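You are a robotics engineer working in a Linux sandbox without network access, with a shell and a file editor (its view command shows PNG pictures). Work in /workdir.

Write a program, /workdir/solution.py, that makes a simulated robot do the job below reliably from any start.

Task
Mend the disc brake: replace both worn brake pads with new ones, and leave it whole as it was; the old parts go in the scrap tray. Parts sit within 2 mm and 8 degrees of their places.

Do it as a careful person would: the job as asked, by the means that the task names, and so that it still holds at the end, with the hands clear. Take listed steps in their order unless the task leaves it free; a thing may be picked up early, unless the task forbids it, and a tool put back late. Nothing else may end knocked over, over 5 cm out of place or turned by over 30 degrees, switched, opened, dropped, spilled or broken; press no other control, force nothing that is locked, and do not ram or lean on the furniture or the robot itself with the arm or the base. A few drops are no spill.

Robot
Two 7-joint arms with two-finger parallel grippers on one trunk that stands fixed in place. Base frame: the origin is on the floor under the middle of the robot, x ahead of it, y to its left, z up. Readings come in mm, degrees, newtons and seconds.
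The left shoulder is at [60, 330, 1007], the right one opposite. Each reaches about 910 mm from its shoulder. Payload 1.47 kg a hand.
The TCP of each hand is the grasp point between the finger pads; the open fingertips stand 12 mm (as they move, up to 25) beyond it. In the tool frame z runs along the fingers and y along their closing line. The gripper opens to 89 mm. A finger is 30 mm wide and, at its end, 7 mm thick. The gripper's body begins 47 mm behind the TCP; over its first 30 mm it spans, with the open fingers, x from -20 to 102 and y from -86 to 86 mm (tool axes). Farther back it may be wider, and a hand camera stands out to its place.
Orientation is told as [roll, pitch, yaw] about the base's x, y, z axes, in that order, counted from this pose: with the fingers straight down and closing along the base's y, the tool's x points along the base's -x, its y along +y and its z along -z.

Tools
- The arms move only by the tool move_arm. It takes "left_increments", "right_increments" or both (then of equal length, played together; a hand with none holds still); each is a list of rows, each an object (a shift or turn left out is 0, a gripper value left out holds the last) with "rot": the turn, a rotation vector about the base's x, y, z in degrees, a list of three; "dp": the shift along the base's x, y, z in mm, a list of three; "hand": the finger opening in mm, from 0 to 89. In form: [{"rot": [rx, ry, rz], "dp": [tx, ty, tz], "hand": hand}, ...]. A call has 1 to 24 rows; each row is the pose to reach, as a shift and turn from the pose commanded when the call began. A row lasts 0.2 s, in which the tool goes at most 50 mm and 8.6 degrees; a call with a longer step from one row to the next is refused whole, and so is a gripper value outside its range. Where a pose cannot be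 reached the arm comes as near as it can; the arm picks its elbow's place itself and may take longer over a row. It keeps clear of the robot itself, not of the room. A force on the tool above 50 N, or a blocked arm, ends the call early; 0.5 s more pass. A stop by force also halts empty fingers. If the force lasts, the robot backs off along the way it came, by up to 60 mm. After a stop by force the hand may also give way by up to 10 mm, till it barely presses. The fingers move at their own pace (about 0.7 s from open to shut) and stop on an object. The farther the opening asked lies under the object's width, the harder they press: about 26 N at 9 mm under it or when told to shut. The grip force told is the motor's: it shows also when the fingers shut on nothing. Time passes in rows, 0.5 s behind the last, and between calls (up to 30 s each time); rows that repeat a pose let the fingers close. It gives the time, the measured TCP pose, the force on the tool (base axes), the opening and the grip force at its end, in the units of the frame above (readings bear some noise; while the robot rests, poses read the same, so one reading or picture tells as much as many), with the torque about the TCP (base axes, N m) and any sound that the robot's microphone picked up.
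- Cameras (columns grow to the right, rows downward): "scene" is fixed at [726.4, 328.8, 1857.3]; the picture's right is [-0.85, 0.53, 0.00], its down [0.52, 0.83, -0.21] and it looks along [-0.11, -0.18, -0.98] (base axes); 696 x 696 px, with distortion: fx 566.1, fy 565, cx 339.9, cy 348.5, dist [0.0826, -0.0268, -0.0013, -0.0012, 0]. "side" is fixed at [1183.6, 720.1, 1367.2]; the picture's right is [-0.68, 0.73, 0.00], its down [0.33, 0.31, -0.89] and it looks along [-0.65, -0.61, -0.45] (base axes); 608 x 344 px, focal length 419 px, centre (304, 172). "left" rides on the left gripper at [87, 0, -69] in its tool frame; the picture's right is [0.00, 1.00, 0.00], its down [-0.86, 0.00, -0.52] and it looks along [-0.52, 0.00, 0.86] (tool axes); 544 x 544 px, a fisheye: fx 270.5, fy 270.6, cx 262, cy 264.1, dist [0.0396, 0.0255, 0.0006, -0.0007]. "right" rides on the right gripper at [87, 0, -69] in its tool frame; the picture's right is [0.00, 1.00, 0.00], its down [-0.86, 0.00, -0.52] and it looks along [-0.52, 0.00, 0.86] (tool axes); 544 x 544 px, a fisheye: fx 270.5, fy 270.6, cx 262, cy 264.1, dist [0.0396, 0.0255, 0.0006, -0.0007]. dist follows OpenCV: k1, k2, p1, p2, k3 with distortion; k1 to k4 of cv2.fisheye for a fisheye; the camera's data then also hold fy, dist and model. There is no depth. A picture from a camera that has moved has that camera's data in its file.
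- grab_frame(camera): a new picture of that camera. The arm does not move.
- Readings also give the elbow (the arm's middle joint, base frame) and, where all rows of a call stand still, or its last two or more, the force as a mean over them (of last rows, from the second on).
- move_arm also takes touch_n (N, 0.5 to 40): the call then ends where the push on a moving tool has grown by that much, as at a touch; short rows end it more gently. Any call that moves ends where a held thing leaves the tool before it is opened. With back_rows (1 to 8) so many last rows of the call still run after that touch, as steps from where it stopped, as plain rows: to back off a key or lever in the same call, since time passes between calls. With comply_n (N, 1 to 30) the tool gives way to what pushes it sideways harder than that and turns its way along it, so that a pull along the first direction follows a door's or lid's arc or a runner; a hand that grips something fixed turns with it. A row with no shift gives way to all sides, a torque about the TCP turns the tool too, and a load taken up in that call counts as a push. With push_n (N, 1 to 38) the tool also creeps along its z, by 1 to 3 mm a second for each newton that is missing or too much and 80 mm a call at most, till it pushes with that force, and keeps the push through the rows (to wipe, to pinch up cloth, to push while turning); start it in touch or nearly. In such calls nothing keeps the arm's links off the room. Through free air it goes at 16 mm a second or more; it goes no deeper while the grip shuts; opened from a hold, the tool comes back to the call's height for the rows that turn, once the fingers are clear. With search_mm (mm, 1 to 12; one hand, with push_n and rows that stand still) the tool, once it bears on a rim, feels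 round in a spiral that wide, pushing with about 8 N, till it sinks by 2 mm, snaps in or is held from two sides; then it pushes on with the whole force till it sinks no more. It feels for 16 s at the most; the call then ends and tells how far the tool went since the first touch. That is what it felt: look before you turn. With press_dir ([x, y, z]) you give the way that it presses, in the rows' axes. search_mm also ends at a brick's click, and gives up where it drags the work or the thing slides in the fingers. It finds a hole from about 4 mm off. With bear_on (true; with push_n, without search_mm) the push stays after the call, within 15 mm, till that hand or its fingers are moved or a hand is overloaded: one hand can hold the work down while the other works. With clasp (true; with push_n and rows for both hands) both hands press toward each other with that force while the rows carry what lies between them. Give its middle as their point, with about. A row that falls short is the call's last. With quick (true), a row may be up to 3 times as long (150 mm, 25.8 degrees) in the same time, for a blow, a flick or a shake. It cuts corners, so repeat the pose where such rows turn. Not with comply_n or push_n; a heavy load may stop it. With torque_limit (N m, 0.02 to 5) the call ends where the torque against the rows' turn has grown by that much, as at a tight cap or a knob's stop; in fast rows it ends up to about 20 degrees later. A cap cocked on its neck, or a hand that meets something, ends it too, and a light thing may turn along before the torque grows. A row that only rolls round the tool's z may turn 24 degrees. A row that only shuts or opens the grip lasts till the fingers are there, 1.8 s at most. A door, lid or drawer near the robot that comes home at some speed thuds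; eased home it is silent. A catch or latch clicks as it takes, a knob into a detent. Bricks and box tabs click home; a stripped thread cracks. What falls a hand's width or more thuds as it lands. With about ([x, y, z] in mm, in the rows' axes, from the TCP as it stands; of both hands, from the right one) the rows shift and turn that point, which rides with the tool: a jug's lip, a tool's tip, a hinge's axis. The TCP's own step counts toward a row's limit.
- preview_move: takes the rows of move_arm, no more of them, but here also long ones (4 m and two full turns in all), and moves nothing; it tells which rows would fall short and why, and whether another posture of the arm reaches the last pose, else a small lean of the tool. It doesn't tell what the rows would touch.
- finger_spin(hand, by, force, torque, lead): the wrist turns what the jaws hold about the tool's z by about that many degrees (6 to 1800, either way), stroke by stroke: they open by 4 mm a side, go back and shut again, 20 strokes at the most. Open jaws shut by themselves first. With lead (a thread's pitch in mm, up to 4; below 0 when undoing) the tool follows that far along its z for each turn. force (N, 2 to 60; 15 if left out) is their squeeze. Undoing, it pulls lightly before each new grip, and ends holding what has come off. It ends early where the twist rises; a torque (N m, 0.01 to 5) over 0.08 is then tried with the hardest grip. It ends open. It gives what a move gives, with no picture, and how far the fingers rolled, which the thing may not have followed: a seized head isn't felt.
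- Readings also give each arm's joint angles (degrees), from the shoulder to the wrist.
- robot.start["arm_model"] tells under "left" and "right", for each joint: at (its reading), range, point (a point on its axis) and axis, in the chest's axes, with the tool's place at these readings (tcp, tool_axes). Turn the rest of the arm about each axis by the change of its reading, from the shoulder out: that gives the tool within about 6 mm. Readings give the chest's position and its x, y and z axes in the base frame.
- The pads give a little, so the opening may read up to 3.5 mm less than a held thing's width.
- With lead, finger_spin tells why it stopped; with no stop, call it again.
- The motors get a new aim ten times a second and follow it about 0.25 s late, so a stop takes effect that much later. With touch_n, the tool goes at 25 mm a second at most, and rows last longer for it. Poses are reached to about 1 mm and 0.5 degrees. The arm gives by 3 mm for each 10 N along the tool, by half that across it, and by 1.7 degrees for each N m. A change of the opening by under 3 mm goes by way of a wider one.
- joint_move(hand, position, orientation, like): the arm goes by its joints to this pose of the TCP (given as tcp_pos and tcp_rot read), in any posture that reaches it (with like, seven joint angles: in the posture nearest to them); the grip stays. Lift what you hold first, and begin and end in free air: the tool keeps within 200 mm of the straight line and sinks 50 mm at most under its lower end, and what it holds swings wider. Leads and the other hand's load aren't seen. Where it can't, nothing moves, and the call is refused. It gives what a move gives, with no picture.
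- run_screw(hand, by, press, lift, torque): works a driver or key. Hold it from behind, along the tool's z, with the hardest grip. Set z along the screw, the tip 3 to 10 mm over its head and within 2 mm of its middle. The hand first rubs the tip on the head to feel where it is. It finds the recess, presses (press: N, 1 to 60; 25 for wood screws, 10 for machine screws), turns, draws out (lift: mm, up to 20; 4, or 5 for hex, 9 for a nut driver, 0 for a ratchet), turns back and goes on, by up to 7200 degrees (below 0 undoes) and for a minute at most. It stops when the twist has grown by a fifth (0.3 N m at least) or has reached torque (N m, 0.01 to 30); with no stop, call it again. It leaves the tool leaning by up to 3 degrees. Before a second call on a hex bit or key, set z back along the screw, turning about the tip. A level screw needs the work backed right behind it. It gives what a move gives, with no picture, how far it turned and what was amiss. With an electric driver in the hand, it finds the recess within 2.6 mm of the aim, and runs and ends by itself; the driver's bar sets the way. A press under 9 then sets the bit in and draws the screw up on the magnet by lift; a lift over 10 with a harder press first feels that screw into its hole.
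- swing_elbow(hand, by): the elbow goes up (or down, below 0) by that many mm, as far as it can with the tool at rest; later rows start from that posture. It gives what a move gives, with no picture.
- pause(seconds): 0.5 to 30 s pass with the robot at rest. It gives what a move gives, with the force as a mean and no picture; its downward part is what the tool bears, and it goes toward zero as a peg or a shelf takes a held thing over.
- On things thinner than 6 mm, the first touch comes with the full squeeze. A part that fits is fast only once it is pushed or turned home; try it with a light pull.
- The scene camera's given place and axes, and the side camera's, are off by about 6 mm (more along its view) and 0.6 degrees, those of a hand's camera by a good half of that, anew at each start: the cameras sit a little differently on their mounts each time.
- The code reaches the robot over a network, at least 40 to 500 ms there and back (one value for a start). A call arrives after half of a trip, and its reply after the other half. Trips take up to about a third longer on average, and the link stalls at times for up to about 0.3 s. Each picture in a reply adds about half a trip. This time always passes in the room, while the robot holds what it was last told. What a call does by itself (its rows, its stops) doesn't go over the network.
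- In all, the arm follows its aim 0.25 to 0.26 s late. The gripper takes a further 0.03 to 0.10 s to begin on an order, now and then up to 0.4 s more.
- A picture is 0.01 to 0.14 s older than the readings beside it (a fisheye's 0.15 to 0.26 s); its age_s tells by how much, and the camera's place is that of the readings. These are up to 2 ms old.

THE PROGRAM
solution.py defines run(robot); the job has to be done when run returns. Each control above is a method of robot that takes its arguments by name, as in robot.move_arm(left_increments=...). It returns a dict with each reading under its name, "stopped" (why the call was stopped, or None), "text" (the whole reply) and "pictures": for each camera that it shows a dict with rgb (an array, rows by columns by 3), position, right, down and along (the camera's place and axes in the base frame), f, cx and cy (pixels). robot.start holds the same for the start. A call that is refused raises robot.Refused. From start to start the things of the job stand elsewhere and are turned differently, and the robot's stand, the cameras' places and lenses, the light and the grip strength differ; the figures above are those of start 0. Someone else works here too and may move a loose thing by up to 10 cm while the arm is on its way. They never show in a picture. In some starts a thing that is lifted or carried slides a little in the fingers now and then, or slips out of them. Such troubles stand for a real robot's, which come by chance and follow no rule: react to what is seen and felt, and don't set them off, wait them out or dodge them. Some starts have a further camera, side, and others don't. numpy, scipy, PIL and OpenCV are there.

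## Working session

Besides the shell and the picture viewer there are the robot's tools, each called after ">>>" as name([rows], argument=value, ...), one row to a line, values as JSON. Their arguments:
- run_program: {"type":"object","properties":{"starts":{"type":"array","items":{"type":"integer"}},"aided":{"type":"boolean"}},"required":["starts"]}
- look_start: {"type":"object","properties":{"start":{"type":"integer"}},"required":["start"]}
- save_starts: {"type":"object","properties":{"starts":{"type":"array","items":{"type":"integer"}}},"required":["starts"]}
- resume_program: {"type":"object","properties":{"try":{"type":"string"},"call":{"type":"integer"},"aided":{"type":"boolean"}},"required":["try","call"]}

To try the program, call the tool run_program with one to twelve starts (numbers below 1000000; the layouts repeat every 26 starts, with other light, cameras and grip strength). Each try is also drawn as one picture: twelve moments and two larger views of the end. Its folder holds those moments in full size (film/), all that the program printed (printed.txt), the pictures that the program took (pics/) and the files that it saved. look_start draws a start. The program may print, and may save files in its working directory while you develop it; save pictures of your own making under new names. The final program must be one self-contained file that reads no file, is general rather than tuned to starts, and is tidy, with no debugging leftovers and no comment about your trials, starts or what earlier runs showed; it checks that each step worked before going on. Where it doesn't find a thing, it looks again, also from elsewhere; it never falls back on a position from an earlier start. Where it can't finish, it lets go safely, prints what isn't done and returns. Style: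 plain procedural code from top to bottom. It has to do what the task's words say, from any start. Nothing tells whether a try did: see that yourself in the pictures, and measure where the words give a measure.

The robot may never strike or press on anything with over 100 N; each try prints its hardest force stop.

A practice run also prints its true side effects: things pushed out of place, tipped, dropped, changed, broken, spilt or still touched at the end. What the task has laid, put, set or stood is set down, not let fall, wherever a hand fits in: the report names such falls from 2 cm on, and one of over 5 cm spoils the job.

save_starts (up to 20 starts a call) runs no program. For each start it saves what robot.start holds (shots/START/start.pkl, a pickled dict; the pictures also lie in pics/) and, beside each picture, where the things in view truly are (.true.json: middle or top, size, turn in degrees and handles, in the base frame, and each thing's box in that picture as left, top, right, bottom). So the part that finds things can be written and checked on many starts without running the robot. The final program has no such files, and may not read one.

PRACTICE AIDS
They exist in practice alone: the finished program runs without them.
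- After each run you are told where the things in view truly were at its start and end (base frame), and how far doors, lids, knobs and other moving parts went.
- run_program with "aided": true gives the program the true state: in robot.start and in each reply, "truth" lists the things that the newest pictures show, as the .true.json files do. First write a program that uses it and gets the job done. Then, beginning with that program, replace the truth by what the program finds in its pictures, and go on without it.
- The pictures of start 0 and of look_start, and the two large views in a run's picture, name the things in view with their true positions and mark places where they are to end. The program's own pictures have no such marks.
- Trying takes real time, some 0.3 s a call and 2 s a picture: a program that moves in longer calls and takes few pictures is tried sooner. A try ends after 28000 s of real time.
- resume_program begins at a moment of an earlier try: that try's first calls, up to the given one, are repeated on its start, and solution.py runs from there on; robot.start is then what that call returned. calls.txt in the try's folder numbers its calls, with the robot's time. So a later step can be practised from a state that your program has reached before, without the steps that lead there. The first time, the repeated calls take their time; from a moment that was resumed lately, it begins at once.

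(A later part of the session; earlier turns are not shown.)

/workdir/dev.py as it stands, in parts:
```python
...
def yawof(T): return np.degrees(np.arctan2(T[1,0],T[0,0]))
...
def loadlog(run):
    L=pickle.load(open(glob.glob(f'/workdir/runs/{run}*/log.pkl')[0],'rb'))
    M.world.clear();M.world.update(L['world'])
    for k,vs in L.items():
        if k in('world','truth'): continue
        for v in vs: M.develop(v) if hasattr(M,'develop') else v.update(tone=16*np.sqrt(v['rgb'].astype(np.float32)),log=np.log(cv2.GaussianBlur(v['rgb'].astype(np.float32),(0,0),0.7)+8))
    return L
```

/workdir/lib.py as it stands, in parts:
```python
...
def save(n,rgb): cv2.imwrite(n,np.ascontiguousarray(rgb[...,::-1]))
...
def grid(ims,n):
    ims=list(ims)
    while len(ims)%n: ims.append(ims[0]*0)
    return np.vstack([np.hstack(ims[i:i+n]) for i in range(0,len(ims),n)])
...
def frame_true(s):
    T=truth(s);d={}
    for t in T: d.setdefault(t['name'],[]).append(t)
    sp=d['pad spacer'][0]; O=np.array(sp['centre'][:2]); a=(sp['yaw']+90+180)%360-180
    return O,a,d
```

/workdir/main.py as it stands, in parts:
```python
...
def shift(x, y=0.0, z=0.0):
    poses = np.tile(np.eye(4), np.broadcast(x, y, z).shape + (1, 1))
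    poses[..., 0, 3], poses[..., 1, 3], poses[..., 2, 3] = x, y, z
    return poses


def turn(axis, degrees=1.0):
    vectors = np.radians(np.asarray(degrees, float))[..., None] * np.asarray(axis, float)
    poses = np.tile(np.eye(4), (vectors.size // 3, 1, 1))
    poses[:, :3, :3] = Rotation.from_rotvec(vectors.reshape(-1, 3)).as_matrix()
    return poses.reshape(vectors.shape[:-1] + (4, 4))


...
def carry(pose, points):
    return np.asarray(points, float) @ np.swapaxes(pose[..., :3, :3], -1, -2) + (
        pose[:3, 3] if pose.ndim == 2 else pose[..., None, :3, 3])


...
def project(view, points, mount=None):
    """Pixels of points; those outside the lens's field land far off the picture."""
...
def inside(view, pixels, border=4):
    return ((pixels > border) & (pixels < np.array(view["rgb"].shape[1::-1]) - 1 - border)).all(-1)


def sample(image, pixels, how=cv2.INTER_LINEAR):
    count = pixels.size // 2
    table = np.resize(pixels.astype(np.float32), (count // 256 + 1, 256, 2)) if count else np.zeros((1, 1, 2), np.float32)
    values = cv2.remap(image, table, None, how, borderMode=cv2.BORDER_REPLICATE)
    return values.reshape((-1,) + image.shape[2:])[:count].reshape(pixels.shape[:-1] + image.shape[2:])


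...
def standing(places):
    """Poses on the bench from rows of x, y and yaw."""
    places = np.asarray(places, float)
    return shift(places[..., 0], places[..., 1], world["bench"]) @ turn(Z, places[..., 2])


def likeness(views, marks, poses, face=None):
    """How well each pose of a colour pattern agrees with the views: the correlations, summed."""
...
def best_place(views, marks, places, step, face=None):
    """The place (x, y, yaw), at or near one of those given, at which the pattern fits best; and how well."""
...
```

>>> run_program(starts=[0,1,2,3,4,5,6,7,8,9,10,11], aided=true)

```text
start 0: the program ran to its end; ended at 65 s after 48 calls; force stops 0; side effects: none; picture: runs/013_start0/film.png
truly, at the start (base frame, mm): pad spacer middle [550.0, 10.0, 920.0], turned -90.0 degrees; new brake pad middle [560.0, -63.0, 835.0], turned 117.0 degrees; new brake pad middle [593.0, 40.0, 833.0], turned 117.0 degrees; pad pin middle [544.0, 10.0, 915.0], turned -90.0 degrees; worn brake pad middle [560.0, 10.0, 911.0], turned -90.0 degrees; worn brake pad middle [540.0, 10.0, 911.0], turned 90.0 degrees; scrap top [427.0, 24.0, 824.0], turned 36.0 degrees; scrap tray middle [427.0, 24.0, 835.0], turned 36.0 degrees; leaflet middle [548.0, 409.0, 953.0], turned -94.0 degrees; spray bottle trigger middle [780.0, -169.0, 1000.0], turned to -0.0 degrees (shut 0.0, open 20.0); spray bottle middle [770.0, -140.0, 932.0], turned 110.0 degrees
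truly, at the end (base frame, mm): pad spacer middle [550.0, 10.0, 920.0], turned -90.0 degrees; new brake pad middle [560.0, -63.0, 835.0], turned 117.0 degrees; new brake pad middle [593.0, 40.0, 833.0], turned 117.0 degrees; pad pin middle [544.0, 10.0, 915.0], turned -90.0 degrees; worn brake pad middle [560.0, 10.0, 911.0], turned -90.0 degrees; worn brake pad middle [540.0, 10.0, 911.0], turned 90.0 degrees; scrap top [427.0, 24.0, 824.0], turned 36.0 degrees; leaflet middle [548.0, 409.0, 953.0], turned -94.0 degrees
truly, parts that move: spray bottle trigger turns from 0 (shut) to 20 (open) degrees: -0 at the start, -0 to -0 on the way, -0 at the end; sliding jaw slides from 0 (shut) to 125 (open) mm: 0 at the start, 0 to 0 on the way, 0 at the end
brake [540.61   4.74 820.  ] 1.0393685897607259
{'left': np.float64(609.4688920135898), 'right': np.float64(599.8062450302731)} right
brake [541.51   8.34 820.  ] 1.1886202371327819
tray [-114.35   14.34    0.  ] 1.2039056601086728
bottle [492.96  27.37   0.  ] 0.8501704290802586
leaflet [-97.4 402.6   0. ] 0.8170211195455912
brake [550.5    5.92 820.  ] 0.9216283466196893
CAL 24 21 0.115 [ 2.88  4.02 -7.31 -0.27  0.28  0.43 -0.83  4.29  0.01  5.01  0.25 -0.12 -0.1 ]
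True [550.03  10.26 820.01] [   0.25 -125.12    0.  ] 0.2065477994150027

start 1: the program ran to its end; ended at 10 s after 9 calls; force stops 0; side effects: none; picture: runs/013_start1/film.png
truly, at the start (base frame, mm): pad spacer middle [400.0, 60.0, 920.0], turned -90.0 degrees; new brake pad middle [380.0, 137.0, 832.0], turned 108.0 degrees; new brake pad middle [272.0, -100.0, 835.0], turned -28.0 degrees; pad pin middle [394.0, 60.0, 915.0], turned -90.0 degrees; worn brake pad middle [410.0, 60.0, 911.0], turned -90.0 degrees; worn brake pad middle [390.0, 60.0, 911.0], turned 90.0 degrees; scrap top [285.0, 195.0, 824.0], turned -90.0 degrees; spray bottle trigger middle [630.0, -119.0, 1000.0], turned to -0.0 degrees (shut 0.0, open 20.0); scrap tray middle [285.0, 195.0, 835.0], turned -90.0 degrees; spray bottle middle [620.0, -90.0, 932.0], turned 110.0 degrees; leaflet middle [504.0, 421.0, 953.0], turned -88.0 degrees
truly, at the end (base frame, mm): pad spacer middle [400.0, 60.0, 920.0], turned -90.0 degrees; new brake pad middle [380.0, 137.0, 832.0], turned 108.0 degrees; new brake pad middle [272.0, -100.0, 835.0], turned -28.0 degrees; pad pin middle [394.0, 60.0, 915.0], turned -90.0 degrees; worn brake pad middle [410.0, 60.0, 911.0], turned -90.0 degrees; worn brake pad middle [390.0, 60.0, 911.0], turned 90.0 degrees; scrap top [285.0, 195.0, 824.0], turned -90.0 degrees; spray bottle trigger middle [630.0, -119.0, 1000.0], turned to -0.0 degrees (shut 0.0, open 20.0); spray bottle middle [620.0, -90.0, 932.0], turned 110.0 degrees; leaflet middle [504.0, 421.0, 953.0], turned -88.0 degrees; scrap tray middle [285.0, 195.0, 835.0], turned -90.0 degrees
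truly, parts that move: spray bottle trigger turns from 0 (shut) to 20 (open) degrees: -0 at the start, -0 to -0 on the way, -0 at the end
brake [395.14  62.31 820.  ] 1.0219067639414863
{'left': np.float64(467.86447670385), 'right': np.float64(533.8604393375161)} right
brake [394.47  61.78 820.  ] 1.2193011862564755
tray [ 113.23 -133.4     0.  ] 1.0955982421229935
bottle [-223.66  146.99    0.  ] 0.8995424127580038
leaflet None 0.3032864445475901

start 2: the program ran to its end; ended at 66 s after 48 calls; force stops 0; side effects: none; picture: runs/013_start2/film.png
truly, at the start (base frame, mm): pad spacer middle [660.0, -100.0, 920.0], turned 180.0 degrees; new brake pad middle [689.0, -63.0, 835.0], turned -37.0 degrees; new brake pad middle [481.0, 1.0, 828.0], turned -179.0 degrees; pad pin middle [660.0, -95.0, 915.0], turned 180.0 degrees; worn brake pad middle [660.0, -110.0, 911.0], turned 180.0 degrees; worn brake pad middle [660.0, -91.0, 911.0], turned 0.0 degrees; scrap top [795.0, 15.0, 824.0], turned 180.0 degrees; spray bottle trigger middle [481.0, -331.0, 1000.0], turned to -0.0 degrees (shut 0.0, open 20.0); spray bottle middle [510.0, -320.0, 932.0], turned 20.0 degrees
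truly, at the end (base frame, mm): pad spacer middle [660.0, -100.0, 920.0], turned 180.0 degrees; new brake pad middle [689.0, -63.0, 835.0], turned -37.0 degrees; new brake pad middle [481.0, 1.0, 828.0], turned -179.0 degrees; pad pin middle [660.0, -95.0, 915.0], turned 180.0 degrees; worn brake pad middle [660.0, -110.0, 911.0], turned 180.0 degrees; worn brake pad middle [660.0, -91.0, 911.0], turned 0.0 degrees; scrap top [795.0, 15.0, 824.0], turned 180.0 degrees; spray bottle trigger middle [481.0, -331.0, 1000.0], turned to -0.0 degrees (shut 0.0, open 20.0); spray bottle middle [510.0, -320.0, 932.0], turned 20.0 degrees; parts brush middle [560.0, -460.0, 837.0], turned -170.0 degrees
truly, parts that move: spray bottle trigger turns from 0 (shut) to 20 (open) degrees: -0 at the start, -0 to -0 on the way, -0 at the end; sliding jaw slides from 0 (shut) to 125 (open) mm: 0 at the start, 0 to 0 on the way, 0 at the end
brake [ 648.38 -100.01  820.  ] 1.0642993886625416
{'left': np.float64(752.3353045050482), 'right': np.float64(644.0470003548485)} right
brake [656.78 -97.61 820.  ] 1.2850173901396666
tray [-120.62  140.27    0.  ] 1.1500492295069105
bottle [ 206.54 -123.8     0.  ] 0.9930280814719166
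leaflet [-48.51 344.46   0.  ] 0.8034947887385085
brake [655.47 -95.39 820.  ] 0.981688904255948
CAL 33 32 0.161 [-0.45  3.87 -4.5  -0.04  0.11  0.06  5.48  4.18  0.42 -2.55 -0.05  0.04 -0.01]
True [ 659.85 -100.7   820.42] [  -0.05 -124.96    0.  ] -90.34877830674554

start 3: the program ran to its end; ended at 65 s after 42 calls; force stops 0; side effects: none; picture: runs/013_start3/film.png
truly, at the start (base frame, mm): pad spacer middle [660.0, 50.0, 920.0], turned 180.0 degrees; new brake pad middle [530.0, -38.0, 827.0], turned 163.0 degrees; new brake pad middle [482.0, 148.0, 831.0], turned 47.0 degrees; pad pin middle [660.0, 55.0, 915.0], turned 180.0 degrees; worn brake pad middle [660.0, 40.0, 911.0], turned 180.0 degrees; worn brake pad middle [660.0, 59.0, 911.0], turned 0.0 degrees; scrap top [675.0, -48.0, 824.0], turned 98.0 degrees; spray bottle trigger middle [481.0, -181.0, 1000.0], turned to -0.0 degrees (shut 0.0, open 20.0); spray bottle middle [510.0, -170.0, 932.0], turned 20.0 degrees; parts brush middle [560.0, -310.0, 837.0], turned -170.0 degrees
truly, at the end (base frame, mm): pad spacer middle [660.0, 50.0, 920.0], turned 180.0 degrees; new brake pad middle [530.0, -38.0, 827.0], turned 163.0 degrees; new brake pad middle [482.0, 148.0, 831.0], turned 47.0 degrees; pad pin middle [660.0, 55.0, 915.0], turned 180.0 degrees; worn brake pad middle [660.0, 40.0, 911.0], turned 180.0 degrees; worn brake pad middle [660.0, 59.0, 911.0], turned 0.0 degrees; scrap top [675.0, -48.0, 824.0], turned 98.0 degrees; spray bottle trigger middle [481.0, -181.0, 1000.0], turned to -0.0 degrees (shut 0.0, open 20.0); grip paste tin middle [540.0, -470.0, 833.0], turned 180.0 degrees
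truly, parts that move: spray bottle trigger turns from 0 (shut) to 20 (open) degrees: -0 at the start, -0 to -0 on the way, -0 at the end; sliding jaw slides from 0 (shut) to 125 (open) mm: 0 at the start, 0 to 0 on the way, 0 at the end
brake [652.79  48.22 820.  ] 1.1683709778592393
{'left': np.float64(682.4323530927826), 'right': np.float64(712.8153971032064)} left
brake [656.39  48.22 820.  ] 1.3406159835902638
tray [104.83  17.63   0.  ] 1.1691151587182396
bottle [ 215.33 -148.34    0.  ] 0.8461794991563318
leaflet [-84.87 355.27   0.  ] 0.9971177988477725
brake [658.18  47.32 820.  ] 1.1057289208332262
CAL 34 34 0.135 [ 0.48  3.03 -0.42 -0.17  0.47 -0.07 -2.41  2.35  0.16  0.51  0.03 -0.09 -0.07]
True [660.54  49.72 820.16] [   0.03 -125.09    0.  ] -89.88681899744287

start 4: the program ran to its end; ended at 66 s after 47 calls; force stops 0; side effects: none; picture: runs/013_start4/film.png
truly, at the start (base frame, mm): pad spacer middle [573.0, -431.0, 920.0], turned 135.0 degrees; new brake pad middle [678.0, -405.0, 827.0], turned 32.0 degrees; new brake pad middle [615.0, -253.0, 826.0], turned -80.0 degrees; pad pin middle [577.0, -427.0, 915.0], turned 135.0 degrees; worn brake pad middle [566.0, -438.0, 911.0], turned 135.0 degrees; worn brake pad middle [580.0, -425.0, 911.0], turned -45.0 degrees; scrap top [435.0, -392.0, 824.0], turned 136.0 degrees; spray bottle trigger middle [283.0, -468.0, 1000.0], turned to -0.0 degrees (shut 0.0, open 20.0); spray bottle middle [311.0, -481.0, 932.0], turned -25.0 degrees; parts brush middle [247.0, -615.0, 837.0], turned 145.0 degrees; scrap tray middle [435.0, -392.0, 835.0], turned 136.0 degrees
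truly, at the end (base frame, mm): pad spacer middle [573.0, -431.0, 920.0], turned 135.0 degrees; new brake pad middle [678.0, -405.0, 827.0], turned 32.0 degrees; new brake pad middle [615.0, -253.0, 826.0], turned -80.0 degrees; pad pin middle [577.0, -427.0, 915.0], turned 135.0 degrees; worn brake pad middle [566.0, -438.0, 911.0], turned 135.0 degrees; worn brake pad middle [580.0, -425.0, 911.0], turned -45.0 degrees; scrap top [435.0, -392.0, 824.0], turned 136.0 degrees; spray bottle trigger middle [283.0, -468.0, 1000.0], turned to -0.0 degrees (shut 0.0, open 20.0); spray bottle middle [311.0, -481.0, 932.0], turned -25.0 degrees; scrap tray middle [435.0, -392.0, 835.0], turned 136.0 degrees; parts brush middle [247.0, -615.0, 837.0], turned 145.0 degrees
truly, parts that move: spray bottle trigger turns from 0 (shut) to 20 (open) degrees: -0 at the start, -0 to -0 on the way, -0 at the end; sliding jaw slides from 0 (shut) to 125 (open) mm: 0 at the start, 0 to 0 on the way, 0 at the end
brake [ 569.91 -425.23  820.  ] 1.048882805960061
{'left': np.float64(930.2452249558277), 'right': np.float64(536.2912816088425)} right
brake [ 572.33 -431.16  820.  ] 1.219989287740718
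tray [  68.14 -126.3     0.  ] 1.1933665190077358
bottle [ 219.09 -153.48    0.  ] 0.8570853365541354
leaflet [-50.72 356.52   0.  ] 0.7877716130996839
brake [ 570.36 -427.92  820.  ] 1.0435232676552777
CAL 30 29 0.173 [ 2.86  2.46 -0.18 -0.05  0.15 -0.19  0.83  4.61  0.18  0.48 -0.03 -0.06  0.1 ]
True [ 573.01 -431.78  820.18] [  -0.03 -125.06    0.  ] -134.91832748241032

start 5: the program ran to its end; ended at 71 s after 52 calls; force stops 0; side effects: none; picture: runs/013_start5/film.png
truly, at the start (base frame, mm): pad spacer middle [660.0, -50.0, 920.0], turned 180.0 degrees; new brake pad middle [605.0, 34.0, 827.0], turned 5.0 degrees; new brake pad middle [573.0, -70.0, 835.0], turned 155.0 degrees; pad pin middle [660.0, -45.0, 915.0], turned 180.0 degrees; worn brake pad middle [660.0, -60.0, 911.0], turned 180.0 degrees; worn brake pad middle [660.0, -41.0, 911.0], turned 0.0 degrees; scrap top [703.0, 54.0, 824.0], turned -57.0 degrees; spray bottle trigger middle [481.0, -281.0, 1000.0], turned to -0.0 degrees (shut 0.0, open 20.0); spray bottle middle [510.0, -270.0, 932.0], turned 20.0 degrees; parts brush middle [560.0, -410.0, 837.0], turned -170.0 degrees
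truly, at the end (base frame, mm): pad spacer middle [660.0, -50.0, 920.0], turned 180.0 degrees; new brake pad middle [605.0, 34.0, 827.0], turned 5.0 degrees; new brake pad middle [573.0, -70.0, 835.0], turned 155.0 degrees; pad pin middle [660.0, -45.0, 915.0], turned 180.0 degrees; worn brake pad middle [660.0, -60.0, 911.0], turned 180.0 degrees; worn brake pad middle [660.0, -41.0, 911.0], turned 0.0 degrees; scrap top [703.0, 54.0, 824.0], turned -57.0 degrees; spray bottle trigger middle [481.0, -281.0, 1000.0], turned to -0.0 degrees (shut 0.0, open 20.0); spray bottle middle [510.0, -270.0, 932.0], turned 20.0 degrees; parts brush middle [560.0, -410.0, 837.0], turned -170.0 degrees
truly, parts that move: spray bottle trigger turns from 0 (shut) to 20 (open) degrees: -0 at the start, -0 to -0 on the way, -0 at the end; sliding jaw slides from 0 (shut) to 125 (open) mm: 0 at the start, 0 to 0 on the way, 0 at the end
brake [652.95 -55.5  820.  ] 0.9657550035028319
{'left': np.float64(731.3301147133076), 'right': np.float64(664.7473078341897)} right
brake [654.4  -54.95 820.  ] 1.2470817652758786
tray [-88.58  48.74   0.  ] 1.1090739055668173
bottle [ 241.16 -143.08    0.  ] 0.8531727808579797
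leaflet [-90.25 333.47   0.  ] 0.9324895956667181
brake [654.28 -48.56 820.  ] 1.0562535830985396
CAL 27 27 0.167 [-2.14 -1.18 -1.7  -0.01  0.22 -0.11  1.81  6.03 -0.28 -1.92  0.01  0.   -0.02]
True [660.36 -50.15 819.72] [   0.01 -125.      0.  ] -89.92120373169162

start 6: the program ran to its end; ended at 71 s after 44 calls; force stops 0; side effects: none; picture: runs/013_start6/film.png
truly, at the start (base frame, mm): pad spacer middle [550.0, 10.0, 920.0], turned -90.0 degrees; new brake pad middle [400.0, -171.0, 833.0], turned 40.0 degrees; new brake pad middle [612.0, -136.0, 827.0], turned 74.0 degrees; pad pin middle [544.0, 10.0, 915.0], turned -90.0 degrees; worn brake pad middle [560.0, 10.0, 911.0], turned -90.0 degrees; worn brake pad middle [540.0, 10.0, 911.0], turned 90.0 degrees; scrap top [435.0, 145.0, 824.0], turned -90.0 degrees; scrap tray middle [435.0, 145.0, 835.0], turned -90.0 degrees; leaflet middle [626.0, 304.0, 953.0], turned -89.0 degrees
truly, at the end (base frame, mm): pad spacer middle [550.0, 10.0, 920.0], turned -90.0 degrees; new brake pad middle [400.0, -171.0, 833.0], turned 40.0 degrees; new brake pad middle [612.0, -136.0, 827.0], turned 74.0 degrees; pad pin middle [544.0, 10.0, 915.0], turned -90.0 degrees; worn brake pad middle [560.0, 10.0, 911.0], turned -90.0 degrees; worn brake pad middle [540.0, 10.0, 911.0], turned 90.0 degrees; scrap top [435.0, 145.0, 824.0], turned -90.0 degrees
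truly, parts that move: spray bottle trigger turns from 0 (shut) to 20 (open) degrees: -0 at the start, -0 to -0 on the way, -0 at the end; sliding jaw slides from 0 (shut) to 125 (open) mm: 0 at the start, 0 to 0 on the way, 0 at the end
brake [544.18  11.25 820.  ] 1.0647169058941974
{'left': np.float64(609.0640743339663), 'right': np.float64(606.1452589034446)} right
brake [544.56  11.64 820.  ] 1.2200256237432803
tray [-110.69  139.79    0.  ] 1.1959575388219557
bottle [ 212.69 -119.4     0.  ] 0.8737253429263052
leaflet [-19.89 289.8    0.  ] 1.0067975982070962
brake [548.46   5.37 820.  ] 0.9951538462388861
CAL 32 30 0.102 [ 0.82  0.74 -8.01 -0.39  0.21  0.2   1.47  4.75  0.05  1.71  0.04 -0.06 -0.13]
True [550.07  10.08 820.05] [   0.04 -125.06    0.  ] 0.10911391962114612

start 7: the program ran to its end; ended at 75 s after 45 calls; force stops 0; side effects: none; picture: runs/013_start7/film.png
truly, at the start (base frame, mm): pad spacer middle [550.0, 10.0, 920.0], turned -90.0 degrees; new brake pad middle [586.0, -124.0, 831.0], turned -176.0 degrees; new brake pad middle [447.0, 37.0, 827.0], turned 99.0 degrees; pad pin middle [544.0, 10.0, 915.0], turned -90.0 degrees; worn brake pad middle [560.0, 10.0, 911.0], turned -90.0 degrees; worn brake pad middle [540.0, 10.0, 911.0], turned 90.0 degrees; scrap top [435.0, 145.0, 824.0], turned -90.0 degrees; scrap tray middle [435.0, 145.0, 835.0], turned -90.0 degrees; leaflet middle [605.0, 382.0, 953.0], turned -98.0 degrees; spray bottle trigger middle [780.0, -169.0, 1000.0], turned to -0.0 degrees (shut 0.0, open 20.0)
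truly, at the end (base frame, mm): pad spacer middle [550.0, 10.0, 920.0], turned -90.0 degrees; new brake pad middle [586.0, -124.0, 831.0], turned -176.0 degrees; new brake pad middle [447.0, 37.0, 827.0], turned 99.0 degrees; pad pin middle [544.0, 10.0, 915.0], turned -90.0 degrees; worn brake pad middle [560.0, 10.0, 911.0], turned -90.0 degrees; worn brake pad middle [540.0, 10.0, 911.0], turned 90.0 degrees; scrap top [435.0, 145.0, 824.0], turned -90.0 degrees; leaflet middle [605.0, 382.0, 953.0], turned -98.0 degrees
truly, parts that move: spray bottle trigger turns from 0 (shut) to 20 (open) degrees: -0 at the start, -0 to -0 on the way, -0 at the end
brake [545.52  11.47 820.  ] 1.1264064719992906
{'left': np.float64(609.9438087293717), 'right': np.float64(607.3492480908396)} right
brake [546.98   9.78 820.  ] 1.3323834201330964
tray [-128.42  121.48    0.  ] 1.3201655589079755
bottle [ 231.33 -105.01    0.  ] 1.017695320855446
leaflet [-88.1  381.55   0.  ] 1.0528514413477585
brake [550.44   4.52 820.  ] 1.1065081720281882
CAL 32 32 0.11 [-2.51  2.23 -0.53  0.35  0.14  0.15 -0.86  5.37  0.18  2.75  0.02 -0.02 -0.12]
True [549.85   9.93 820.18] [   0.02 -125.02    0.  ] -0.049413085355359716

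start 8: the program ran to its end; ended at 74 s after 50 calls; force stops 0; side effects: none; picture: runs/013_start8/film.png
truly, at the start (base frame, mm): pad spacer middle [550.0, -190.0, 920.0], turned -90.0 degrees; new brake pad middle [584.0, -235.0, 833.0], turned -79.0 degrees; new brake pad middle [458.0, -146.0, 827.0], turned -61.0 degrees; pad pin middle [544.0, -190.0, 915.0], turned -90.0 degrees; worn brake pad middle [560.0, -190.0, 911.0], turned -90.0 degrees; worn brake pad middle [540.0, -190.0, 911.0], turned 90.0 degrees; scrap top [636.0, -144.0, 824.0], turned 87.0 degrees; leaflet middle [527.0, 163.0, 953.0], turned -84.0 degrees; scrap tray middle [636.0, -144.0, 835.0], turned 87.0 degrees
truly, at the end (base frame, mm): pad spacer middle [550.0, -190.0, 920.0], turned -90.0 degrees; new brake pad middle [584.0, -235.0, 833.0], turned -79.0 degrees; new brake pad middle [458.0, -146.0, 827.0], turned -61.0 degrees; pad pin middle [544.0, -190.0, 915.0], turned -90.0 degrees; worn brake pad middle [560.0, -190.0, 911.0], turned -90.0 degrees; worn brake pad middle [540.0, -190.0, 911.0], turned 90.0 degrees; scrap top [636.0, -144.0, 824.0], turned 87.0 degrees
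truly, parts that move: spray bottle trigger turns from 0 (shut) to 20 (open) degrees: -0 at the start, -0 to -0 on the way, -0 at the end; sliding jaw slides from 0 (shut) to 125 (open) mm: 0 at the start, 0 to 0 on the way, 0 at the end
brake [ 543.74 -192.73  820.  ] 1.2242614782613024
{'left': np.float64(736.2573893157391), 'right': np.float64(521.475124270775)} right
brake [ 545.54 -192.43  820.  ] 1.4100737018055416
tray [103.48  43.43   0.  ] 0.930931302130101
bottle [ 215.3  -140.33    0.  ] 0.8328347252342785
leaflet [-104.51  349.15    0.  ] 0.8985387860478726
brake [ 554.74 -197.36  820.  ] 1.046513871392084
CAL 26 26 0.073 [-0.23  0.47  7.8  -0.16  0.11 -0.04 -4.75  7.42  0.34  1.14  0.03 -0.07 -0.07]
True [ 550.14 -189.85  820.34] [   0.03 -125.07    0.  ] -0.06289441439272399

start 9: the program ran to its end; ended at 59 s after 45 calls; force stops 0; side effects: none; picture: runs/013_start9/film.png
truly, at the start (base frame, mm): pad spacer middle [650.0, 10.0, 920.0], turned -90.0 degrees; new brake pad middle [487.0, -136.0, 833.0], turned -131.0 degrees; new brake pad middle [543.0, 5.0, 827.0], turned -90.0 degrees; pad pin middle [644.0, 10.0, 915.0], turned -90.0 degrees; worn brake pad middle [660.0, 10.0, 911.0], turned -90.0 degrees; worn brake pad middle [640.0, 10.0, 911.0], turned 90.0 degrees; scrap top [535.0, 145.0, 824.0], turned -90.0 degrees; scrap tray middle [535.0, 145.0, 835.0], turned -90.0 degrees
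truly, at the end (base frame, mm): pad spacer middle [650.0, 10.0, 920.0], turned -90.0 degrees; new brake pad middle [487.0, -136.0, 833.0], turned -131.0 degrees; new brake pad middle [543.0, 5.0, 827.0], turned -90.0 degrees; pad pin middle [644.0, 10.0, 915.0], turned -90.0 degrees; worn brake pad middle [660.0, 10.0, 911.0], turned -90.0 degrees; worn brake pad middle [640.0, 10.0, 911.0], turned 90.0 degrees; scrap top [535.0, 145.0, 824.0], turned -90.0 degrees
truly, parts that move: spray bottle trigger turns from 0 (shut) to 20 (open) degrees: -0 at the start, -0 to -0 on the way, -0 at the end
brake [641.99  12.73 820.  ] 1.0914803034078473
{'left': np.float64(688.537600006183), 'right': np.float64(685.7320571862888)} right
brake [641.75  11.8  820.  ] 1.317194141382459
tray [-118.93  140.42    0.  ] 1.190980891280191
bottle [ 217.31 -130.27    0.  ] 0.9344478124380419
leaflet [-17.34 351.48   0.  ] 0.9061008779330885
brake [649.94   8.09 820.  ] 1.2369831800128066
CAL 35 33 0.095 [ 2.03 -1.83  1.87 -0.1   0.14  0.16 -0.23  2.06  0.02 -1.48  0.09 -0.12 -0.02]
True [649.65  10.15 820.02] [   0.09 -125.12    0.  ] 0.12144269298361461

start 10: the program ran to its end; ended at 74 s after 48 calls; force stops 0; side effects: none; picture: runs/013_start10/film.png
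truly, at the start (base frame, mm): pad spacer middle [537.0, -99.0, 920.0], turned -135.0 degrees; new brake pad middle [470.0, -137.0, 835.0], turned 56.0 degrees; new brake pad middle [473.0, -9.0, 827.0], turned 129.0 degrees; pad pin middle [533.0, -95.0, 915.0], turned -135.0 degrees; worn brake pad middle [544.0, -106.0, 911.0], turned -135.0 degrees; worn brake pad middle [531.0, -92.0, 911.0], turned 45.0 degrees; scrap top [552.0, 78.0, 824.0], turned -135.0 degrees; spray bottle trigger middle [574.0, -388.0, 1000.0], turned to -0.0 degrees (shut 0.0, open 20.0); spray bottle middle [587.0, -361.0, 932.0], turned 65.0 degrees; scrap tray middle [552.0, 78.0, 835.0], turned -135.0 degrees
truly, at the end (base frame, mm): pad spacer middle [537.0, -99.0, 920.0], turned -135.0 degrees; new brake pad middle [470.0, -137.0, 835.0], turned 56.0 degrees; new brake pad middle [473.0, -9.0, 827.0], turned 129.0 degrees; pad pin middle [533.0, -95.0, 915.0], turned -135.0 degrees; worn brake pad middle [544.0, -106.0, 911.0], turned -135.0 degrees; worn brake pad middle [531.0, -92.0, 911.0], turned 45.0 degrees; scrap top [552.0, 78.0, 824.0], turned -135.0 degrees; spray bottle trigger middle [574.0, -388.0, 1000.0], turned to -0.0 degrees (shut 0.0, open 20.0); spray bottle middle [587.0, -361.0, 932.0], turned 65.0 degrees
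truly, parts that move: spray bottle trigger turns from 0 (shut) to 20 (open) degrees: -0 at the start, -0 to -0 on the way, -0 at the end; sliding jaw slides from 0 (shut) to 125 (open) mm: 0 at the start, 0 to 0 on the way, 0 at the end
brake [528.31 -99.12 820.  ] 1.2672515069217243
{'left': np.float64(662.1971729703986), 'right': np.float64(539.6687166738091)} right
brake [528.99 -98.45 820.  ] 1.4492787532514873
tray [-112.28  130.85    0.  ] 1.2134340008995768
bottle [ 213.05 -118.45    0.  ] 0.9805313983881925
leaflet [ -5.99 353.56   0.  ] 0.9878662948652785
brake [ 536.8  -100.01  820.  ] 1.173629446731965
CAL 35 31 0.109 [-1.2   0.35  5.25 -0.08 -0.    0.07 -0.19  1.39 -0.07 -1.6   0.19 -0.12 -0.08]
True [537.62 -98.87 819.93] [   0.19 -125.12    0.  ] -44.99766341821687

start 11: the program ran to its end; ended at 13 s after 10 calls; force stops 0; side effects: none; picture: runs/013_start11/film.png
truly, at the start (base frame, mm): pad spacer middle [660.0, -100.0, 920.0], turned 180.0 degrees; new brake pad middle [483.0, -62.0, 833.0], turned -70.0 degrees; new brake pad middle [539.0, -140.0, 831.0], turned -75.0 degrees; pad pin middle [660.0, -95.0, 915.0], turned 180.0 degrees; worn brake pad middle [660.0, -110.0, 911.0], turned 180.0 degrees; worn brake pad middle [660.0, -91.0, 911.0], turned 0.0 degrees; scrap top [677.0, 10.0, 824.0], turned -80.0 degrees; spray bottle trigger middle [481.0, -331.0, 1000.0], turned to -0.0 degrees (shut 0.0, open 20.0); spray bottle middle [510.0, -320.0, 932.0], turned 20.0 degrees; scrap tray middle [677.0, 10.0, 835.0], turned -80.0 degrees; parts brush middle [560.0, -460.0, 837.0], turned -170.0 degrees
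truly, at the end (base frame, mm): pad spacer middle [660.0, -100.0, 920.0], turned 180.0 degrees; new brake pad middle [483.0, -62.0, 833.0], turned -70.0 degrees; new brake pad middle [539.0, -140.0, 831.0], turned -75.0 degrees; pad pin middle [660.0, -95.0, 915.0], turned 180.0 degrees; worn brake pad middle [660.0, -110.0, 911.0], turned 180.0 degrees; worn brake pad middle [660.0, -91.0, 911.0], turned 0.0 degrees; scrap top [677.0, 10.0, 824.0], turned -80.0 degrees; spray bottle trigger middle [481.0, -331.0, 1000.0], turned to -0.0 degrees (shut 0.0, open 20.0); spray bottle middle [510.0, -320.0, 932.0], turned 20.0 degrees; leaflet middle [983.0, -137.0, 953.0], turned 174.0 degrees; scrap tray middle [677.0, 10.0, 835.0], turned -80.0 degrees; parts brush middle [560.0, -460.0, 837.0], turned -170.0 degrees; slide gauge middle [840.0, -411.0, 826.0], turned 180.0 degrees; sliding jaw middle [901.0, -429.0, 828.0], slid to 0.0 (shut 0.0, open 125.0)
truly, parts that move: spray bottle trigger turns from 0 (shut) to 20 (open) degrees: -0 at the start, -0 to -0 on the way, -0 at the end; sliding jaw slides from 0 (shut) to 125 (open) mm: 0 at the start, 0 to 0 on the way, 0 at the end
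brake [ 658.77 -100.71  820.  ] 0.9542596736516161
{'left': np.float64(760.6690592740822), 'right': np.float64(652.9536409447563)} right
brake [ 660.17 -101.44  820.  ] 1.213348372326569
tray [116.01 -13.25   0.  ] 1.142799596765362
bottle [-199.54  143.22    0.  ] 0.9348156664496404
leaflet None 0.2839134310342172
```

```bash
cd /workdir; cat > t7.py <<'E'
from dev import *
ims=[]
for s in (1,11):
    L=loadlog('013_start%d/'%s if 0 else '013_start%d'%s) if 0 else None
import pickle
for s in (1,11):
    L=pickle.load(open(f'runs/013_start{s}/log.pkl','rb'))
    for v in L['over']: ims.append(cv2.resize(v['rgb'],(544,544)))
save('v/a.png',grid(ims,3))
E
OMP_NUM_THREADS=1 python3 t7.py; sed -i "s#runs/{run}\*/log.pkl#runs/{run}/log.pkl#" dev.py
```

```text
(no output)
```

View /workdir/v/a.png

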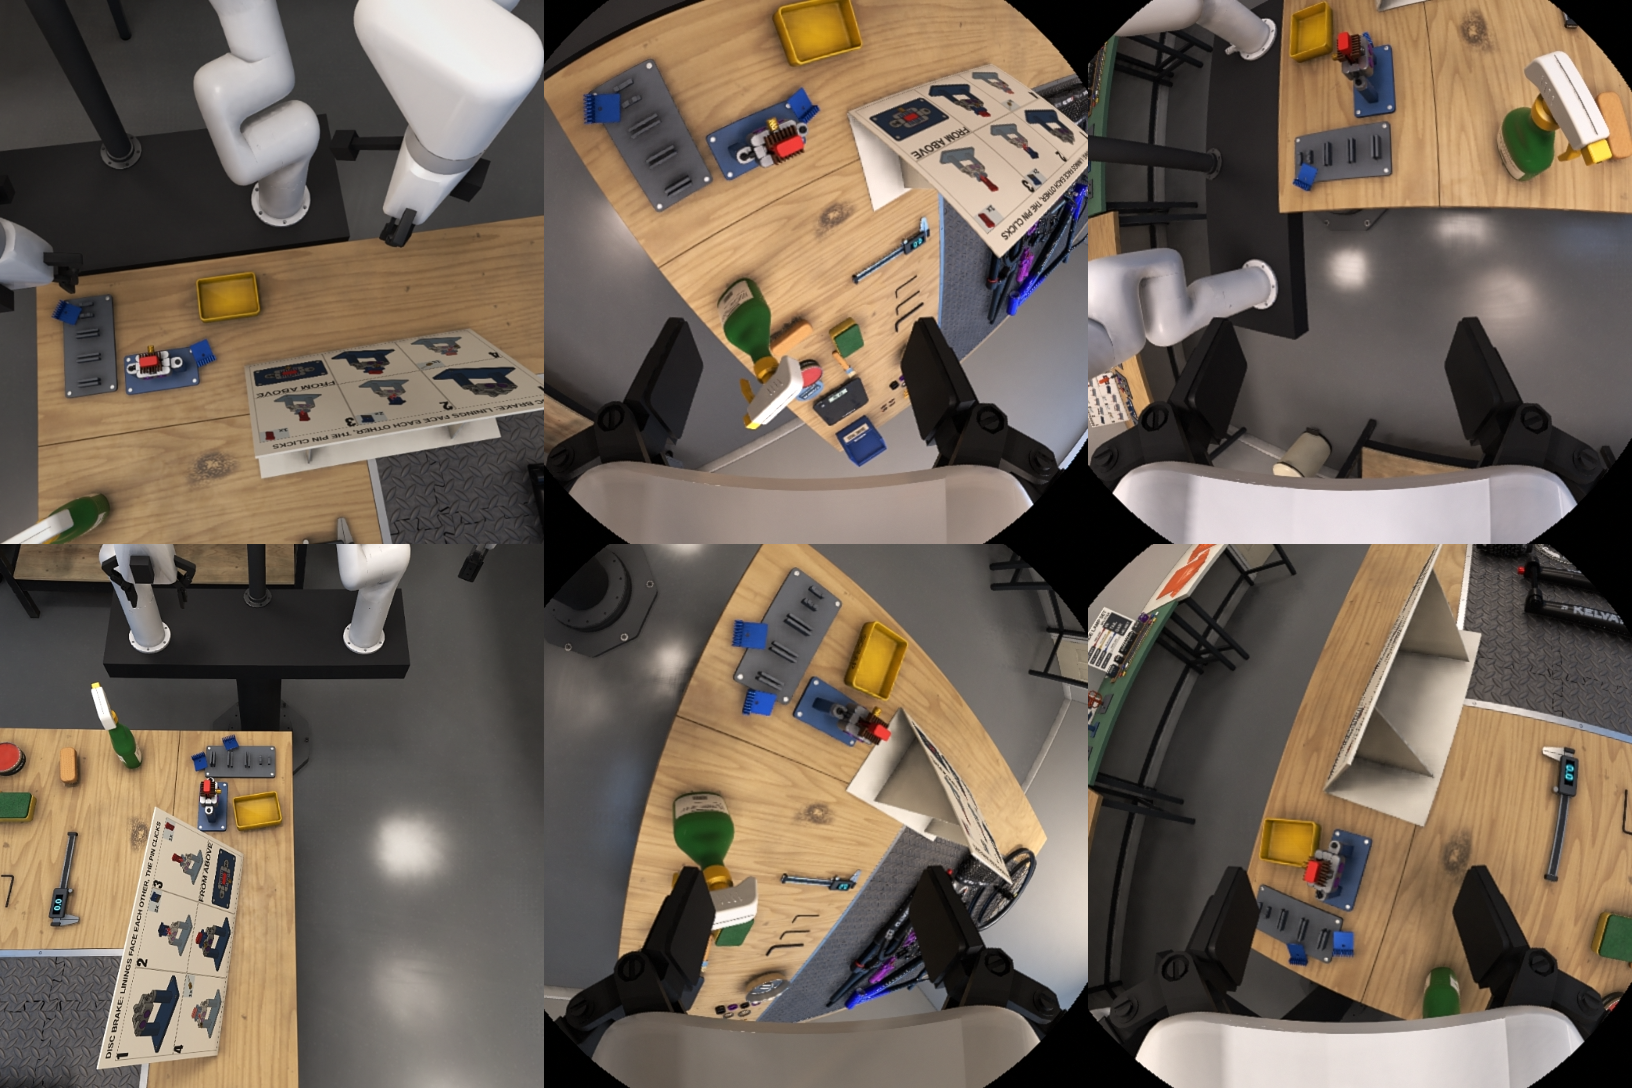

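```bash
cd /workdir; cat >> dev.py <<'E'
def truebrake(s):
    O,a,d=frame_true(s%26); return M.shift(*O,820.)@M.turn(M.Z,a)
E
cat > t7.py <<'E'
from dev import *
for s in range(12):
    L=loadlog('013_start%d'%s); B=truebrake(s); V=L['start']+L['over']
    a=yawof(B); out=[]
    for fl in (0,180):
        pl,sc=M.best_place(V,M.BRAKE_PATTERN,np.array([[B[0,3],B[1,3],a+fl]]),(6,6,4))
        out.append((round(sc,2),(pl-[B[0,3],B[1,3],a+fl]).round(0),[round(M.likeness([v],M.BRAKE_PATTERN,M.standing(pl)[None])[0],2) for v in V]))
    print(s,[v['camera'][0] for v in V]);print('  ',out[0]);print('  ',out[1])
E
OMP_NUM_THREADS=1 python3 t7.py | sed 's/np.float64//g'
```

```text
0 ['s', 'r', 'l', 's', 's', 'r', 'r']
   ((1.22), array([-4., -3.,  2.]), [(0.2), (0.7), (0.71), (0.77), (0.2), (0.63), (0.72)])
   ((1.06), array([-4., -2., -1.]), [(0.11), (0.53), (0.59), (0.72), (0.11), (0.55), (0.66)])
1 ['s', 'r', 'l', 's', 's', 'r', 'r']
   ((1.21), array([-5.,  0.,  2.]), [(0.56), (0.67), (0.56), (0.66), (0.57), (0.51), (0.8)])
   ((1.22), array([-5.,  2.,  1.]), [(0.59), (0.7), (0.62), (0.65), (0.59), (0.51), (0.75)])
2 ['s', 'r', 'l', 's', 's', 'r', 'r']
   ((1.32), array([-4.,  2.,  0.]), [(0.64), (0.72), (0.53), (0.79), (0.64), (0.74), (0.73)])
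   ((1.23), array([-3.,  2., -0.]), [(0.61), (0.6), (0.49), (0.74), (0.6), (0.67), (0.73)])
3 ['s', 'r', 'l', 's', 's', 'l', 'l']
   ((1.37), array([-2., -1.,  3.]), [(0.59), (0.7), (0.79), (0.8), (0.59), (0.77), (0.71)])
   ((1.24), array([ 1., -1.,  6.]), [(0.59), (0.64), (0.67), (0.7), (0.59), (0.69), (0.64)])
4 ['s', 'r', 'l', 's', 's', 'r', 'r']
   ((1.28), array([-2.,  1.,  2.]), [(0.65), (0.75), (0.69), (0.62), (0.65), (0.68), (0.62)])
   ((1.25), array([-1.,  0., -2.]), [(0.62), (0.72), (0.62), (0.7), (0.62), (0.65), (0.64)])
5 ['s', 'r', 'l', 's', 's', 'r', 'r']
   ((1.24), array([-5., -4.,  0.]), [(0.36), (0.85), (0.5), (0.45), (0.36), (0.8), (0.77)])
   ((1.04), array([-1., -4.,  0.]), [(0.31), (0.66), (0.41), (0.44), (0.31), (0.67), (0.7)])
6 ['s', 'r', 'l', 's', 's', 'r', 'r']
   ((1.28), array([-6.,  1.,  1.]), [(0.51), (0.66), (0.81), (0.75), (0.51), (0.75), (0.56)])
   ((1.22), array([-6.,  1.,  1.]), [(0.5), (0.59), (0.75), (0.7), (0.51), (0.74), (0.55)])
7 ['s', 'r', 'l', 's', 's', 'r', 'r']
   ((1.33), array([-3.,  0., -8.]), [(0.7), (0.77), (0.56), (0.73), (0.7), (0.69), (0.7)])
   ((1.27), array([-4.,  2., -3.]), [(0.69), (0.71), (0.52), (0.64), (0.68), (0.68), (0.68)])
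8 ['s', 'r', 'l', 's', 's', 'r', 'r']
   ((1.42), array([-6., -2.,  2.]), [(0.82), (0.81), (0.8), (0.62), (0.81), (0.68), (0.55)])
   ((1.15), array([-6., -1.,  9.]), [(0.63), (0.68), (0.65), (0.51), (0.63), (0.57), (0.48)])
9 ['s', 'r', 'l', 's', 's', 'r', 'r']
   ((1.32), array([-7.,  3., -0.]), [(0.68), (0.8), (0.75), (0.51), (0.68), (0.74), (0.58)])
   ((1.27), array([-7.,  2.,  0.]), [(0.65), (0.79), (0.66), (0.39), (0.65), (0.72), (0.68)])
10 ['s', 'r', 'l', 's', 's', 'r', 'r']
   ((1.46), array([-8.,  0., -1.]), [(0.79), (0.84), (0.8), (0.74), (0.79), (0.67), (0.64)])
   ((1.2), array([-5.,  2., -2.]), [(0.66), (0.66), (0.62), (0.66), (0.66), (0.56), (0.56)])
11 ['s', 'r', 'l', 's', 's', 'r', 'r']
   ((1.17), array([-2., -1.,  1.]), [(0.59), (0.77), (0.3), (0.48), (0.59), (0.72), (0.6)])
   ((1.22), array([-2., -1.,  2.]), [(0.63), (0.74), (0.34), (0.46), (0.63), (0.77), (0.67)])
```

```bash
cd /workdir; cat > t7.py <<'E'
from dev import *
ims=[]
acc=0;n=0
for s in range(12):
    L=loadlog('013_start%d'%s); B=truebrake(s); V=L['start']+L['over']
    x,y=np.meshgrid(np.arange(-230,200,1.),np.arange(200,-230,-1.))
    P=M.carry(B,np.stack([x,y,0*x+6],-1).reshape(-1,3))
    for v in V:
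        px=M.project(v,P); w=(M.inside(v,px)*M.sample(v['free'],px))[:,None]
        acc=acc+w*M.sample(v['rgb'].astype(np.float32),px); n=n+w
im=(acc/(n+1e-6)).reshape(*x.shape,3)
pts,col=M.BRAKE_PATTERN
im=cv2.resize(im.astype(np.uint8),None,fx=2,fy=2)
for p,c in zip(pts,np.exp(col)-8): cv2.circle(im,(int((p[0]+230)*2),int((200-p[1])*2)),3,c.tolist(),-1);cv2.circle(im,(int((p[0]+230)*2),int((200-p[1])*2)),4,(255,255,255),1)
save('v/a.png',im)
E
OMP_NUM_THREADS=1 python3 t7.py | sed 's/np.float64//g'
```

```text
(no output)
```

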